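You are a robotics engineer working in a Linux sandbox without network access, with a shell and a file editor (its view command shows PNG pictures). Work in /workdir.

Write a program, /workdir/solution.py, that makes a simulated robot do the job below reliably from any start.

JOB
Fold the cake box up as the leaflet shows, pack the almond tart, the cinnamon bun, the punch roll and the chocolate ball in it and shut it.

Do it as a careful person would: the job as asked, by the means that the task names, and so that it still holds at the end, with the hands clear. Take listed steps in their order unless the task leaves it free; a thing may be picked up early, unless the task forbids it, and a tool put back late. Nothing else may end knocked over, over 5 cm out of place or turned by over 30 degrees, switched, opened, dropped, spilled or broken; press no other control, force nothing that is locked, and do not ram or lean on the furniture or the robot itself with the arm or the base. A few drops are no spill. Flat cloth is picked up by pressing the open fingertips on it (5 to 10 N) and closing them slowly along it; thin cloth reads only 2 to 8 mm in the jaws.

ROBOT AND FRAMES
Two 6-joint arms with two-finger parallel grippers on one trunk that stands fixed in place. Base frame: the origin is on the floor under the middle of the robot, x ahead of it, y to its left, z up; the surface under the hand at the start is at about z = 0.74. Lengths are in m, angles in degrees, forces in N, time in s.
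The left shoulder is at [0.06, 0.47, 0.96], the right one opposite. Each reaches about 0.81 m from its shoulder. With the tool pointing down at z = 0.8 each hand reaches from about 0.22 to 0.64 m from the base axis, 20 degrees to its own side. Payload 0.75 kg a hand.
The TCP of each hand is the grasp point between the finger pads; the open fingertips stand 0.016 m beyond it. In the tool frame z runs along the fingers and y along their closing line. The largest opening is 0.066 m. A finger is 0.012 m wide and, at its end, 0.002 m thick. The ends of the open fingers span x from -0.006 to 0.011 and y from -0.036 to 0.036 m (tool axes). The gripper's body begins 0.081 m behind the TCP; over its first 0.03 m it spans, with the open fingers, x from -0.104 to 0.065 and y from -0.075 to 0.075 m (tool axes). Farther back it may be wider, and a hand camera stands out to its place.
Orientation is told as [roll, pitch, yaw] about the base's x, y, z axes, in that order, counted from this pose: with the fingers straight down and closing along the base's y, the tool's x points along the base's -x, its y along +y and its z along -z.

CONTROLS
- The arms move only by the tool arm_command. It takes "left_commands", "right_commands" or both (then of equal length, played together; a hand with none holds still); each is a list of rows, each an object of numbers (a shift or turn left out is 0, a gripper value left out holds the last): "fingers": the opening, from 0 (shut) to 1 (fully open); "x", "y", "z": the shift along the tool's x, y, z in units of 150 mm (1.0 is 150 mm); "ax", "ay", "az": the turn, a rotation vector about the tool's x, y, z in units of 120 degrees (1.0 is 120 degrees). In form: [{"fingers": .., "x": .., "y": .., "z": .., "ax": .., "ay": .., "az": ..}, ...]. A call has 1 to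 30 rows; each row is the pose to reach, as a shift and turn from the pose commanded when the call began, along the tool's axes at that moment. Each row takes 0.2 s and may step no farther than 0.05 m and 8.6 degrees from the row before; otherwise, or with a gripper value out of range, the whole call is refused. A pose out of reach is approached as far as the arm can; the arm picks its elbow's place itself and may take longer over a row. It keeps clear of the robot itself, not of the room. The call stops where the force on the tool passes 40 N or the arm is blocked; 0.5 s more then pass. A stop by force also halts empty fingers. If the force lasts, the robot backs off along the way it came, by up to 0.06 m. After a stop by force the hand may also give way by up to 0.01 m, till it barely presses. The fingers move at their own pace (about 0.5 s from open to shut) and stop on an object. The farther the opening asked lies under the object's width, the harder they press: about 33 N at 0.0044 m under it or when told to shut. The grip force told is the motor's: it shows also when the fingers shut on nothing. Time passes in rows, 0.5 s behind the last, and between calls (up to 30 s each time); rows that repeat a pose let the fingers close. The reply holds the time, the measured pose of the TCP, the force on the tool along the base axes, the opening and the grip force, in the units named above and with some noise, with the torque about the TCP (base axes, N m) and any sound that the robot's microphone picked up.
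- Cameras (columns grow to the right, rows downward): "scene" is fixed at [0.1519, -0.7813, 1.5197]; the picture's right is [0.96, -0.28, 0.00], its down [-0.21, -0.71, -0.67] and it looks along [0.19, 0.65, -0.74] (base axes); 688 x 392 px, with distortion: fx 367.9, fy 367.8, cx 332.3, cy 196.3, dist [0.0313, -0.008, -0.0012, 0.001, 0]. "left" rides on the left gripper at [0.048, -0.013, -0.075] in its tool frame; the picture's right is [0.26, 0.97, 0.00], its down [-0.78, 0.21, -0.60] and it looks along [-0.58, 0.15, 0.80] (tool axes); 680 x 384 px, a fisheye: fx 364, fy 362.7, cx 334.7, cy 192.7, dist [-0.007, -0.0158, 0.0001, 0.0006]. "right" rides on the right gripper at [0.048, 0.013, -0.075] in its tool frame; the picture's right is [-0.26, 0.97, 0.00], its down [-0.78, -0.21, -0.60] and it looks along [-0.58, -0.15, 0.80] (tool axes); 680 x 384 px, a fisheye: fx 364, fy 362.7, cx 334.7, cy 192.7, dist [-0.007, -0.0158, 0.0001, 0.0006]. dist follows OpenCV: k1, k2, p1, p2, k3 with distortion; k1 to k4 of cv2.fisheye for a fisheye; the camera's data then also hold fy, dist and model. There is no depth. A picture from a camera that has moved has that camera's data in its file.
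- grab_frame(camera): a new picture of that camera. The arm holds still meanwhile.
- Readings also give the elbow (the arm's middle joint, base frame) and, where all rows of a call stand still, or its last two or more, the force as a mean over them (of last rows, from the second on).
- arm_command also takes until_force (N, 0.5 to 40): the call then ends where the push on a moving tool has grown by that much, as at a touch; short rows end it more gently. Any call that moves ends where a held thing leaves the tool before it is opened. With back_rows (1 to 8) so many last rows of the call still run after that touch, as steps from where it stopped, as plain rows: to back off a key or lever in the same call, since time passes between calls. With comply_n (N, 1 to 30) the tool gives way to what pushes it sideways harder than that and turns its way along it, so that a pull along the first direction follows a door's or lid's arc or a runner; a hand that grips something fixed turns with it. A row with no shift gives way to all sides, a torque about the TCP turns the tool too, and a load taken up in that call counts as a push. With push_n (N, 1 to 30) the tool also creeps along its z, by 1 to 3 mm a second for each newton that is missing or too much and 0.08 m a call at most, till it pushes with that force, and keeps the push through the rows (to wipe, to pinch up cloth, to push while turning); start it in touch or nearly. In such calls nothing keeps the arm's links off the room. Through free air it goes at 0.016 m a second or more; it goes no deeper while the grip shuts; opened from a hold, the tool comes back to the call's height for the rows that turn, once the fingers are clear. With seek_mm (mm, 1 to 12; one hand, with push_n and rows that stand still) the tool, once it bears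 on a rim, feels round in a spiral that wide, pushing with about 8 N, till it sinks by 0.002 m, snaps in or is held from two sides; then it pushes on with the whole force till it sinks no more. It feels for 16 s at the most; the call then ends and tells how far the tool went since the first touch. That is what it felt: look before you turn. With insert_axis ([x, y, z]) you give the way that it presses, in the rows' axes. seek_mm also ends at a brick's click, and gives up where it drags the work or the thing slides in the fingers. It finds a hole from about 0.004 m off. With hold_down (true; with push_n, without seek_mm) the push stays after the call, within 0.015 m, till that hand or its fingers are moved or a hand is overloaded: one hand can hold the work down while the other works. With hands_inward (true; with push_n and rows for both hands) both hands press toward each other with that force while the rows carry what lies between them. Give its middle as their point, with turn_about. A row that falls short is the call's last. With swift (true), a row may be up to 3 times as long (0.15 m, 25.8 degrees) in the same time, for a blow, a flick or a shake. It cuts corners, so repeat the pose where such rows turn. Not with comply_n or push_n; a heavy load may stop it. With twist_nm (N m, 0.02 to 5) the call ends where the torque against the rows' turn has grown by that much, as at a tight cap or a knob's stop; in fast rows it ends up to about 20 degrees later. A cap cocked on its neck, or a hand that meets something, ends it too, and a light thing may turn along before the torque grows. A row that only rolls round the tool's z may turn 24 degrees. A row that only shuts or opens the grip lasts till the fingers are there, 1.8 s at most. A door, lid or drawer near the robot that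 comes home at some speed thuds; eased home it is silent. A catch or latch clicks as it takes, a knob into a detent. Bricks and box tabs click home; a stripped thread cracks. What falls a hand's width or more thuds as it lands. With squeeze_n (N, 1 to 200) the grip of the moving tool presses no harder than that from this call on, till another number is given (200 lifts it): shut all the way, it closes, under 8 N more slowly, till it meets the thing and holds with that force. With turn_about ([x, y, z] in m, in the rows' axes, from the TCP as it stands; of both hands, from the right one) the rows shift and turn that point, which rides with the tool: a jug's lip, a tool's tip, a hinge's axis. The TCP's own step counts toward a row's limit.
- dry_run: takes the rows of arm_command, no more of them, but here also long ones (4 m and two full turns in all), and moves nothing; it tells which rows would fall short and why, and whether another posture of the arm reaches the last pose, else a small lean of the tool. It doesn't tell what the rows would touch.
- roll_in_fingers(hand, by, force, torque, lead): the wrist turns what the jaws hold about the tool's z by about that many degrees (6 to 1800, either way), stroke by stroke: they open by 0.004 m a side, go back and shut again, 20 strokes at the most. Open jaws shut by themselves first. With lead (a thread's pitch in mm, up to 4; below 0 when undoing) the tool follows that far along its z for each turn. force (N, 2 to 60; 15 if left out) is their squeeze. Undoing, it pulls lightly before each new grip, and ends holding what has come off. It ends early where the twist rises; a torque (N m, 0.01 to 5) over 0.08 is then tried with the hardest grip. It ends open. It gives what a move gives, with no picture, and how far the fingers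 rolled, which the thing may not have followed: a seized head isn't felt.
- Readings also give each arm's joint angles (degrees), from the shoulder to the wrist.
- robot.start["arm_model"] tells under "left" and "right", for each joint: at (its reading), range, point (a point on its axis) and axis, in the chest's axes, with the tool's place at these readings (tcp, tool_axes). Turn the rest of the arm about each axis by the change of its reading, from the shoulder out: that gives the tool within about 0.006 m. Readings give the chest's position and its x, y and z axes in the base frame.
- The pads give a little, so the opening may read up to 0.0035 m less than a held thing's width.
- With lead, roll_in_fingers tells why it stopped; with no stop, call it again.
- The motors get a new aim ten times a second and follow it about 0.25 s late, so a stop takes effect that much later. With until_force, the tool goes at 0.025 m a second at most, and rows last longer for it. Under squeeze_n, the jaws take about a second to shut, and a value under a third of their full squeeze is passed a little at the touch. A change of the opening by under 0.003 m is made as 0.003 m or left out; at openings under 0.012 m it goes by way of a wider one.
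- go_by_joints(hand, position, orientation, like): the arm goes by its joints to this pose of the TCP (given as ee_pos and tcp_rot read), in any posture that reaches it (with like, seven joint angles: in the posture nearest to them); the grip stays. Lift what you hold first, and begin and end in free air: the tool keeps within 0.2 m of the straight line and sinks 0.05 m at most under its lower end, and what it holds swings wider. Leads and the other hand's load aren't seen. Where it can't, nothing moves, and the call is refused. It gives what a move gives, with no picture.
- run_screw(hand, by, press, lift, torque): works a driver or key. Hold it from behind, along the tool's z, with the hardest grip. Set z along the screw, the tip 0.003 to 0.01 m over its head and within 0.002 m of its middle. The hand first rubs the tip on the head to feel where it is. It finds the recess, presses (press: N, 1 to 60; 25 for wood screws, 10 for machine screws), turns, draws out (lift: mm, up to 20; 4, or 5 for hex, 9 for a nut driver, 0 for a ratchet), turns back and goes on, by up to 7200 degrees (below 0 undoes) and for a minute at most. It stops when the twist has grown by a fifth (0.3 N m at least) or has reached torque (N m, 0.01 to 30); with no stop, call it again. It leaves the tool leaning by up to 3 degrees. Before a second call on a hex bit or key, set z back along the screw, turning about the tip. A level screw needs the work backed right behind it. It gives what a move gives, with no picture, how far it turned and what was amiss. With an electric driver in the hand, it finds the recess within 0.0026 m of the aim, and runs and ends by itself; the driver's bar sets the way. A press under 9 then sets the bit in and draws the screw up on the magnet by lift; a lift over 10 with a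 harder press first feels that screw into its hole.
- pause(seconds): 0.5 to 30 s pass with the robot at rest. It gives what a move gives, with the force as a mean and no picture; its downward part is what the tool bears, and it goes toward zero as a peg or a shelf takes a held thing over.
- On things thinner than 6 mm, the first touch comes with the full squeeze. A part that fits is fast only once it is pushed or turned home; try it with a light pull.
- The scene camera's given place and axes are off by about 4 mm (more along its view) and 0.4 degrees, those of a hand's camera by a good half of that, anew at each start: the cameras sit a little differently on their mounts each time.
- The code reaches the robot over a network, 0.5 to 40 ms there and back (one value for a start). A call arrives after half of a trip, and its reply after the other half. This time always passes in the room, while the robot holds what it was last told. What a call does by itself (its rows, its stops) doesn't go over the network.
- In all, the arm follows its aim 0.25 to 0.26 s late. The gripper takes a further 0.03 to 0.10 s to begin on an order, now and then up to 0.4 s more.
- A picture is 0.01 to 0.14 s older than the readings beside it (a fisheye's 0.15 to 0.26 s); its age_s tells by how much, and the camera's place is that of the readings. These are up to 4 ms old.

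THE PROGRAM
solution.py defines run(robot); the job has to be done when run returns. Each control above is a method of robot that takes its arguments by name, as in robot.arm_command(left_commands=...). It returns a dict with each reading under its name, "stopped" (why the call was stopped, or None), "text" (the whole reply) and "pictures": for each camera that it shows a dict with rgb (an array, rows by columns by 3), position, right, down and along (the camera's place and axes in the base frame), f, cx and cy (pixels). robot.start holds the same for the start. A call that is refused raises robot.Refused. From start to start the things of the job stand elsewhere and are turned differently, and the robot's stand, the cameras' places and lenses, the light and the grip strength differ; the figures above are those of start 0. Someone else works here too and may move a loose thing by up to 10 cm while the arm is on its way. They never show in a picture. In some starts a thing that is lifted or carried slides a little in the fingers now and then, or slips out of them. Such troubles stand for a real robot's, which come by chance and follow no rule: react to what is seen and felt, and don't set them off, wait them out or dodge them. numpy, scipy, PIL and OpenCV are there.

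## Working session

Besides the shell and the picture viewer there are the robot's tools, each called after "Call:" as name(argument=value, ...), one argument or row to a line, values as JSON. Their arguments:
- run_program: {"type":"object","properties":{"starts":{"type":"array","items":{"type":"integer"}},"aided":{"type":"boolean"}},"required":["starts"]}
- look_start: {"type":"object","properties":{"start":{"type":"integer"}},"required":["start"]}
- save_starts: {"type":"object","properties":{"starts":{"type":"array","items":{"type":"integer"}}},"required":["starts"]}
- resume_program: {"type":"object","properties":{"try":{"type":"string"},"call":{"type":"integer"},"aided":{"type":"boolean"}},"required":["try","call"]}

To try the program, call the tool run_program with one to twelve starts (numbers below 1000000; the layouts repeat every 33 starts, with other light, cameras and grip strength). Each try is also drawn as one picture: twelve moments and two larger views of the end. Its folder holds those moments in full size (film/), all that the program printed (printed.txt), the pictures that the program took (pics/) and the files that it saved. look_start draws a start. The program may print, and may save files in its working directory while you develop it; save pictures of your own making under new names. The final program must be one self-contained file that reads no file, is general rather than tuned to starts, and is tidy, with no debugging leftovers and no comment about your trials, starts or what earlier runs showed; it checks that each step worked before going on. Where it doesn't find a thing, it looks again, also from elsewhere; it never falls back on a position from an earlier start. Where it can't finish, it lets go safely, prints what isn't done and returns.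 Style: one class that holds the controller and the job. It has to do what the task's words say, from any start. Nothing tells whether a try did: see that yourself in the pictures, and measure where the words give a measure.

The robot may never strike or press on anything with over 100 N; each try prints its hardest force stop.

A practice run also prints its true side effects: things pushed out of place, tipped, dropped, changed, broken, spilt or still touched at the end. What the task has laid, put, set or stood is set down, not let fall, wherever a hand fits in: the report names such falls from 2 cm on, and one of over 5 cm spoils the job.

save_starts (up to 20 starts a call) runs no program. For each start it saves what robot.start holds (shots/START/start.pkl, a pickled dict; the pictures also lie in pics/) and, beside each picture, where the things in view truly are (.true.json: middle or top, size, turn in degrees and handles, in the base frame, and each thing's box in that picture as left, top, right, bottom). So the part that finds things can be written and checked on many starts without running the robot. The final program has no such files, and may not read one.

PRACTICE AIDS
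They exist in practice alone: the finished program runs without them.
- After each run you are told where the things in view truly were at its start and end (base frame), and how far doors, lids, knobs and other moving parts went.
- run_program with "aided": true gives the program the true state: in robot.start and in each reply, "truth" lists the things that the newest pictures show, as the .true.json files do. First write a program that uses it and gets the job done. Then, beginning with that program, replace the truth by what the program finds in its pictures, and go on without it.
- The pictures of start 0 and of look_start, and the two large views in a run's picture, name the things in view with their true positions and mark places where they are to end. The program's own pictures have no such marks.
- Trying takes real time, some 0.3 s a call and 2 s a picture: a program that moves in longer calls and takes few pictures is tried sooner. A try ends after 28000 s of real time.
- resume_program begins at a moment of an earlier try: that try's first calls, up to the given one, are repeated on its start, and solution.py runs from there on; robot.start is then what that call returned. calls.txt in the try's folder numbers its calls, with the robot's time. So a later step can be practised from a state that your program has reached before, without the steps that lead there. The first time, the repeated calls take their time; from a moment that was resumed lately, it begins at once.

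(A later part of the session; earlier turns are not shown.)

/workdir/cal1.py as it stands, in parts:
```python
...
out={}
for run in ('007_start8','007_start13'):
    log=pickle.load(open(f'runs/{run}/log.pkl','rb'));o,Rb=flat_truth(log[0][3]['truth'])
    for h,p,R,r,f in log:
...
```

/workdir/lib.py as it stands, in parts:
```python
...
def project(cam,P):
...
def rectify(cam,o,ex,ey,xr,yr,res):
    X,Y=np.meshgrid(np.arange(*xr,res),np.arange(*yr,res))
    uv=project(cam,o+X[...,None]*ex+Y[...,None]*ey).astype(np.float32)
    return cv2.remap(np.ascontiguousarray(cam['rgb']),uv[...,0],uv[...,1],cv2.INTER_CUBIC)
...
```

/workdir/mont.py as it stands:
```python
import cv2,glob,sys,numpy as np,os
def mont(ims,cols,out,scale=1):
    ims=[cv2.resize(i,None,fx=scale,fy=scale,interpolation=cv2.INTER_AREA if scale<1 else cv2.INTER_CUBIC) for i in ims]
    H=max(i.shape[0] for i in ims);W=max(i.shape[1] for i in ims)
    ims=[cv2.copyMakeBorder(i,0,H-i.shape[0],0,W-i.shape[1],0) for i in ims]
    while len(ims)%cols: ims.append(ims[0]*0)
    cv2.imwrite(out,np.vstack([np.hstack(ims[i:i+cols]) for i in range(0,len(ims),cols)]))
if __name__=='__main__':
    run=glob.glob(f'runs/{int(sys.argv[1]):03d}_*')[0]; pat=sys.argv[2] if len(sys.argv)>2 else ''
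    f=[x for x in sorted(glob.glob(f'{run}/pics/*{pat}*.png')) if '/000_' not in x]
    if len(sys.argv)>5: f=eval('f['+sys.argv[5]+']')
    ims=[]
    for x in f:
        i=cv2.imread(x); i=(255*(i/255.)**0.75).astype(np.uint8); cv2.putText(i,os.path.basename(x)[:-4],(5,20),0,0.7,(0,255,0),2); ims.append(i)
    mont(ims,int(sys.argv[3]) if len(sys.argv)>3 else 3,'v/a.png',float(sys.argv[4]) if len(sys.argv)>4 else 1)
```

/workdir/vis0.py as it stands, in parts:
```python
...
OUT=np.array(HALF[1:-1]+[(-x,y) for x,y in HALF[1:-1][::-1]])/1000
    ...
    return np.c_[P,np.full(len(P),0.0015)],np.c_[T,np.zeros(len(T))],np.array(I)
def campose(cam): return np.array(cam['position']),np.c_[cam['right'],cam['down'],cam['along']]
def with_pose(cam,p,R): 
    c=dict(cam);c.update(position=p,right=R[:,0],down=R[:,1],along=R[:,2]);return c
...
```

```bash
cd /workdir; cat > fing4.py <<'E'
from vis0 import *
def tool_cam(cam,h,x):
    s=1 if h=='right' else -1
    Rc=Rot.from_matrix(np.array([[-0.256*s,0.9667,0],[-0.7757,-0.2054*s,-0.5967],[-0.5768,-0.1527*s,0.8025]]).T).as_matrix()
    return with_pose(cam,np.array([0.048,0.0133*s,-0.0746])+x[:3]/1000,Rot.from_rotvec(x[3:],degrees=True).as_matrix()@Rc)
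# per finger (near, far): three lines, each with two end points (mm; y outward from the inner face)
G=np.array([[[[9,1,14],[14,14,-14]],[[7,0,16],[1.5,0,16]],[[-.5,0,14],[-7,0,-14]]]]*2,float)
FREE=[1,1,0]
def pts(G,h,op=0.066):
    P=[];T=[];I=[];K=[]
    for fi,s in enumerate((1,-1) if h=='right' else (-1,1)):
        f=lambda p:(p*[1,s,1])/1000+[0,s*op/2,0]
        for li,(a,b) in enumerate(G[fi]):
            for t in np.linspace(0,1,5 if li==1 else 10): P.append(f(a+(b-a)*t));T.append(f(b)-f(a));I.append(f(np.array([4,0.5,0.])));K.append((fi,li,t))
    return np.array(P),np.array(T),np.array(I),np.array(K)
S=[]
for h in ('right','left'):
    for i in range(33):
        cam=pickle.load(open(f'shots/{i}/start.pkl','rb'))['pictures'][h];S.append([h,cam,np.zeros(6),cv2.GaussianBlur(cam['rgb'].astype(np.float32).mean(2),(0,0),0.7)])
for it,w in enumerate((25,14,10,6,4,3,3)):
    E=[];RR=[]
    for a in S:
        h,cam,x,v=a;P,T,I,K=pts(G,h)
        C=tool_cam(cam,h,x);uv=project(C,P);t=project(C,P+T*.01)-uv;t/=np.linalg.norm(t,axis=1)[:,None];n=np.c_[t[:,1],-t[:,0]];n*=-np.sign(((project(C,I)-uv)*n).sum(1))[:,None]
        s=np.arange(-w-2,w+2.1,.25);q=uv[:,None]+n[:,None]*s[:,None];pr=map_coordinates(v,[q[...,1],q[...,0]],order=1);gr=pr[:,8:]-pr[:,:-8];k=gr.argmax(1);ok=gr.max(1)>35
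        m=uv+n*s[k+4][:,None]
        f=lambda x:np.r_[((project(tool_cam(cam,h,x),P)-m)*n).sum(1)*ok*1.5,x/[1.3,1.3,2,.25,.25,.25]]
        if it>=2: a[2]=x=least_squares(f,x,loss='soft_l1').x
        r=f(x)[:-6]/1.5;RR.append(r[ok]);C=tool_cam(cam,h,x)
        for j in np.where(ok)[0]:
            fi,li=int(K[j,0]),int(K[j,1]);sg=(1 if h=='right' else -1)*(1-2*fi);d=np.array([0,sg*1e-3,0]) if FREE[li] else np.array([1e-3,0,0])
            E.append((fi,li,K[j,2],-r[j]/((project(C,(P[j]+d)[None])[0]-project(C,P[j][None])[0])@n[j])))
    E=np.array(E)
    for fi in (0,1):
        for li in range(3):
            e=E[(E[:,0]==fi)&(E[:,1]==li)];x=least_squares(lambda x:x[0]*(1-e[:,2])+x[1]*e[:,2]-e[:,3],[0,0],loss='soft_l1',f_scale=.3).x;G[fi,li,:,FREE[li]]+=x
    X=np.array([a[2] for a in S]);print(w,np.median(abs(np.concatenate(RR))),X[:33].mean(0).round(2),X[33:].mean(0).round(2),X.std(0).round(2))
print(G.round(2).tolist())
E
python3 fing4.py
```

```text
25 4.999999999999996 [0. 0. 0. 0. 0. 0.] [0. 0. 0. 0. 0. 0.] [0. 0. 0. 0. 0. 0.]
14 3.9999999999999987 [0. 0. 0. 0. 0. 0.] [0. 0. 0. 0. 0. 0.] [0. 0. 0. 0. 0. 0.]
10 0.3087097731869468 [ 0.03  0.22  0.24 -0.04 -0.06  0.17] [ 0.61  0.35 -0.11  0.09  0.02 -0.14] [1.89 0.81 2.68 0.26 0.22 0.25]
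6 0.20347405180602587 [ 0.11  0.09  0.18 -0.08 -0.06  0.1 ] [ 0.64  0.21 -0.01  0.03 -0.01 -0.2 ] [2.03 0.84 2.77 0.23 0.11 0.31]
4 0.21854487439583073 [ 0.09  0.06  0.15 -0.09 -0.04  0.08] [ 0.6   0.25  0.04  0.02 -0.   -0.13] [2.04 0.8  2.77 0.22 0.1  0.17]
3 0.2287990297305175 [ 0.07  0.06  0.14 -0.08 -0.03  0.08] [ 0.57  0.24  0.04  0.    0.01 -0.12] [2.03 0.79 2.77 0.22 0.1  0.17]
3 0.23314006005743232 [ 0.06  0.06  0.14 -0.08 -0.02  0.08] [ 0.58  0.24  0.05  0.    0.01 -0.13] [2.04 0.79 2.78 0.22 0.1  0.17]
[[[[9.0, 5.24, 14.0], [14.0, 18.93, -14.0]], [[7.0, 0.67, 16.0], [1.5, 0.6, 16.0]], [[1.13, 0.0, 14.0], [-1.64, 0.0, -14.0]]], [[[9.0, 4.78, 14.0], [14.0, 19.73, -14.0]], [[7.0, -1.09, 16.0], [1.5, -1.05, 16.0]], [[-2.41, 0.0, 14.0], [-8.25, 0.0, -14.0]]]]
```

```bash
cd /workdir; sed -i 's/0.0133\*s/0.01245*s/' fing4.py; python3 fing4.py | tail -2; cat > mosaic.py <<'E'
from vis0 import *
D=pickle.load(open('cal.pkl','rb'))
res=0.0002;xr=(-0.205,0.36);yr=(0.0,0.145)
X,Y=np.meshgrid(np.arange(*xr,res),np.arange(*yr,res))
acc=0;W=0
for run in ('007_start8','007_start13'):
    log=pickle.load(open(f'runs/{run}/log.pkl','rb'))
    for (h,p,R,r,f),d in zip(log,D[run,'right']+D[run,'left']):
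        if len(d['res'])<120: continue
        cam=f['pictures'][h];p0,Rc=campose(cam);x=d['x'];C=with_pose(cam,p0+x[:3],Rot.from_rotvec(x[3:]).as_matrix()@Rc)
        im=cam['rgb'].astype(np.float32);v=im.max(2);ok=cv2.erode((v>0.4*np.percentile(v,90)).astype(np.float32),np.ones((9,9)))
        im=im/cv2.GaussianBlur(im[...,0],(0,0),12)[...,None]
        for sg in (1,-1):
            P=d['o']+[0,0,0.0015]+X[...,None]*d['Rb'][:,1]+sg*Y[...,None]*d['Rb'][:,0];uv=project(C,P).astype(np.float32)
            dist=np.linalg.norm(P-C['position'],axis=2);w=cv2.remap(ok,uv[...,0],uv[...,1],1)*((C['position'][2]-0.74)/dist)**3/dist**5
            acc=acc+cv2.remap(im,uv[...,0],uv[...,1],cv2.INTER_CUBIC)*w[...,None];W=W+w
M=np.clip((acc/(W[...,None]+1e-9)-0.4)*330,0,255).astype(np.uint8)[...,::-1].copy()
for p in OUT:
    cv2.circle(M,(int((p[1]-xr[0])/res),int(p[0]/res)),3,(255,0,0),-1)
for y in range(-200,361,10):
    u=int((y/1000-xr[0])/res);cv2.line(M,(u,0),(u,10),(0,0,0));cv2.putText(M,str(y),(u-10,22),0,0.35,(0,0,0))
    for x in range(10,141,10): cv2.circle(M,(u,int(x/1000/res)),1,(0,0,255),-1)
cv2.imwrite('v/a.png',np.vstack([M[:,:1412],M[:,1412:2824]]))
E
python3 mosaic.py
```

```text
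3 0.22784777302987658 [ 0.04  0.08  0.18 -0.07 -0.02  0.08] [ 0.53  0.22  0.15 -0.    0.01 -0.12] [2.02 0.87 2.75 0.18 0.09 0.15]
[[[[9.0, 4.39, 14.0], [14.0, 18.09, -14.0]], [[7.0, -0.19, 16.0], [1.5, -0.27, 16.0]], [[-1.45, 0.0, 14.0], [-3.95, 0.0, -14.0]]], [[[9.0, 5.57, 14.0], [14.0, 20.52, -14.0]], [[7.0, -0.25, 16.0], [1.5, -0.23, 16.0]], [[-1.15, 0.0, 14.0], [-7.01, 0.0, -14.0]]]]
```

View /workdir/v/a.png

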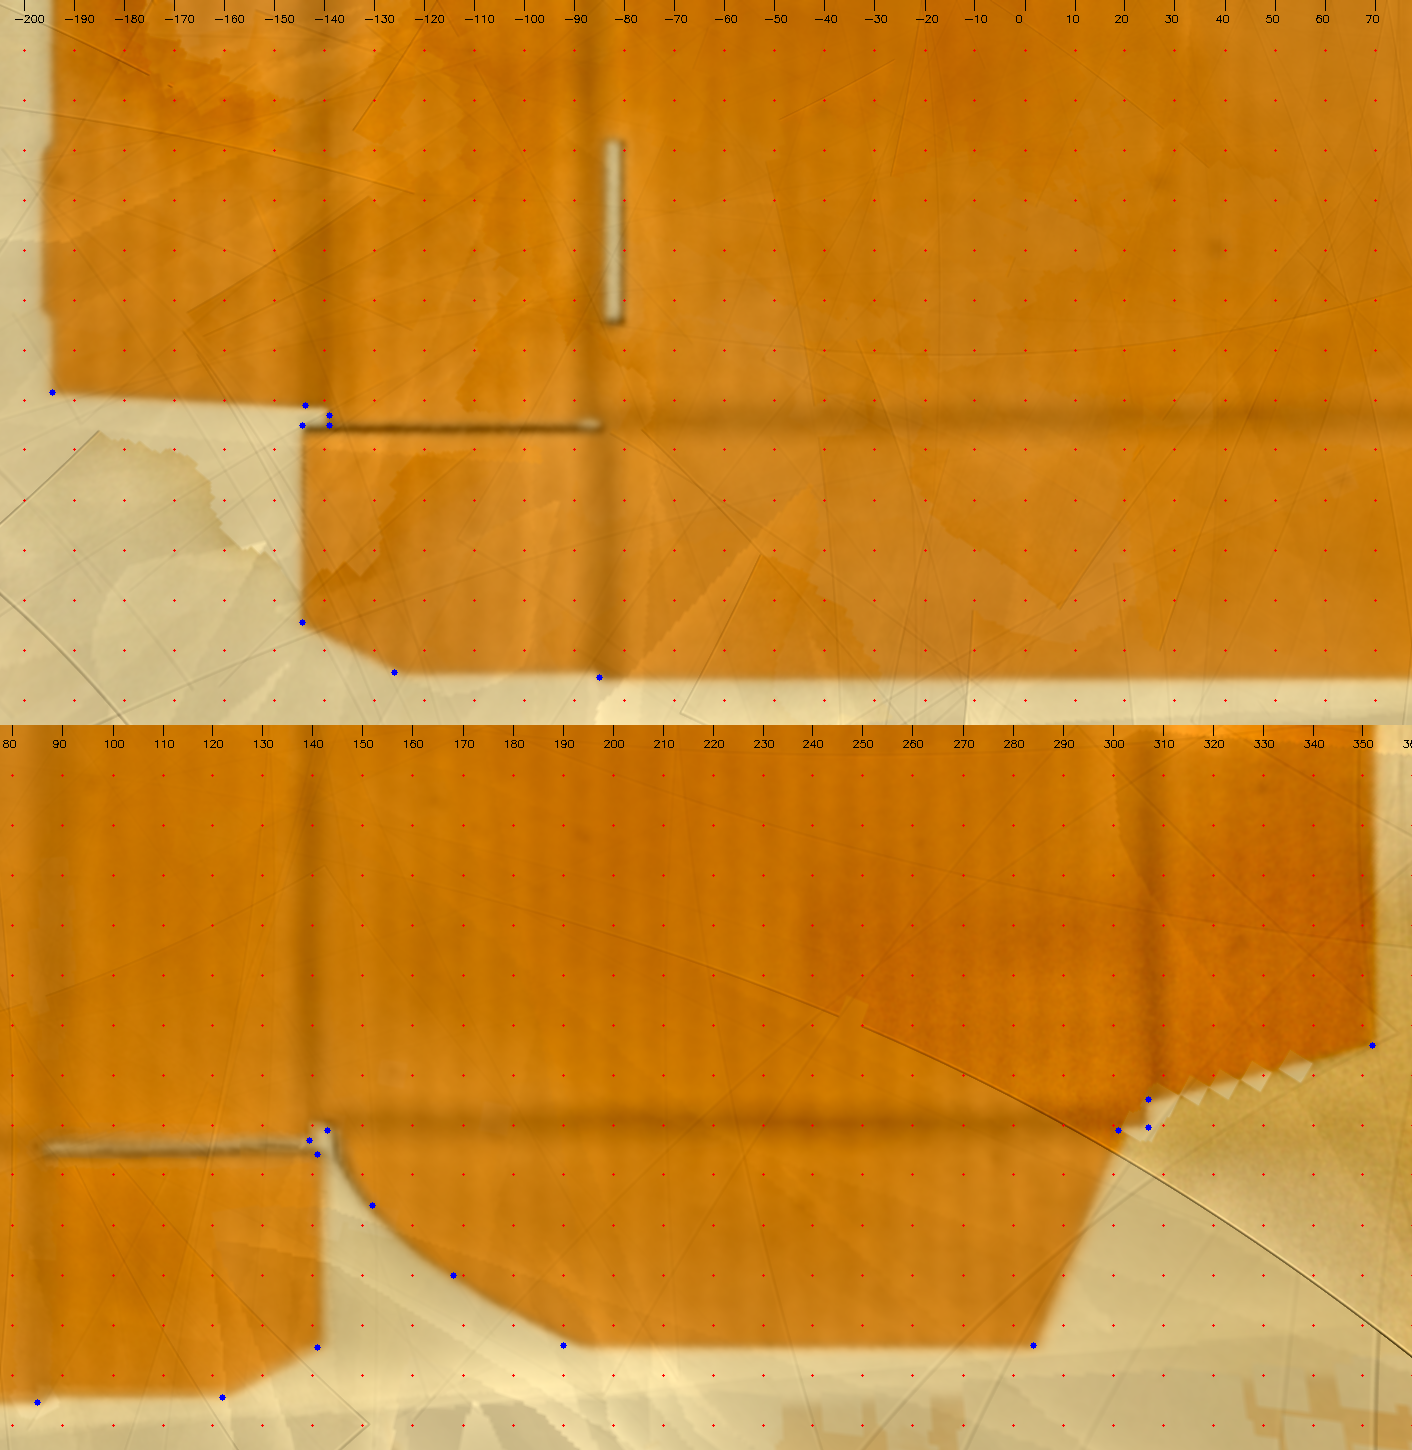

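```bash
cd /workdir; cat > plat.py <<'E'
from vis0 import *
from mont import mont
ims=[]
for z,L in ((0.833,(0,1,6,14)),(0.74,(0,1,2,14))):
  for i in L:
    cam=pickle.load(open(f'shots/{i}/start.pkl','rb'))['pictures']['scene']
    im=rectify(cam,np.array([0,0,z]),np.array([0,-1,0]),np.array([-1,0,0]),(-0.7,1.1),(-1.0,0.2),0.002)[...,::-1]
    im=(255*(im/255.)**0.6).astype(np.uint8)
    for x in np.arange(0,1,0.1): cv2.line(im,(0,int((1-x)/.002)),(900,int((1-x)/.002)),(0,255,0) if x else (0,0,255))
    for y in np.arange(-1,0.7,0.1): cv2.line(im,(int((.7-y)/.002),0),(int((.7-y)/.002),600),(0,255,0) if abs(y)>.01 else (0,0,255))
    ims.append(im)
mont([ims[i] for i in (0,1,2,3,4,5,6,7)],3,'v/a.png',0.75)
E
python3 plat.py
```

```text
(no output)
```

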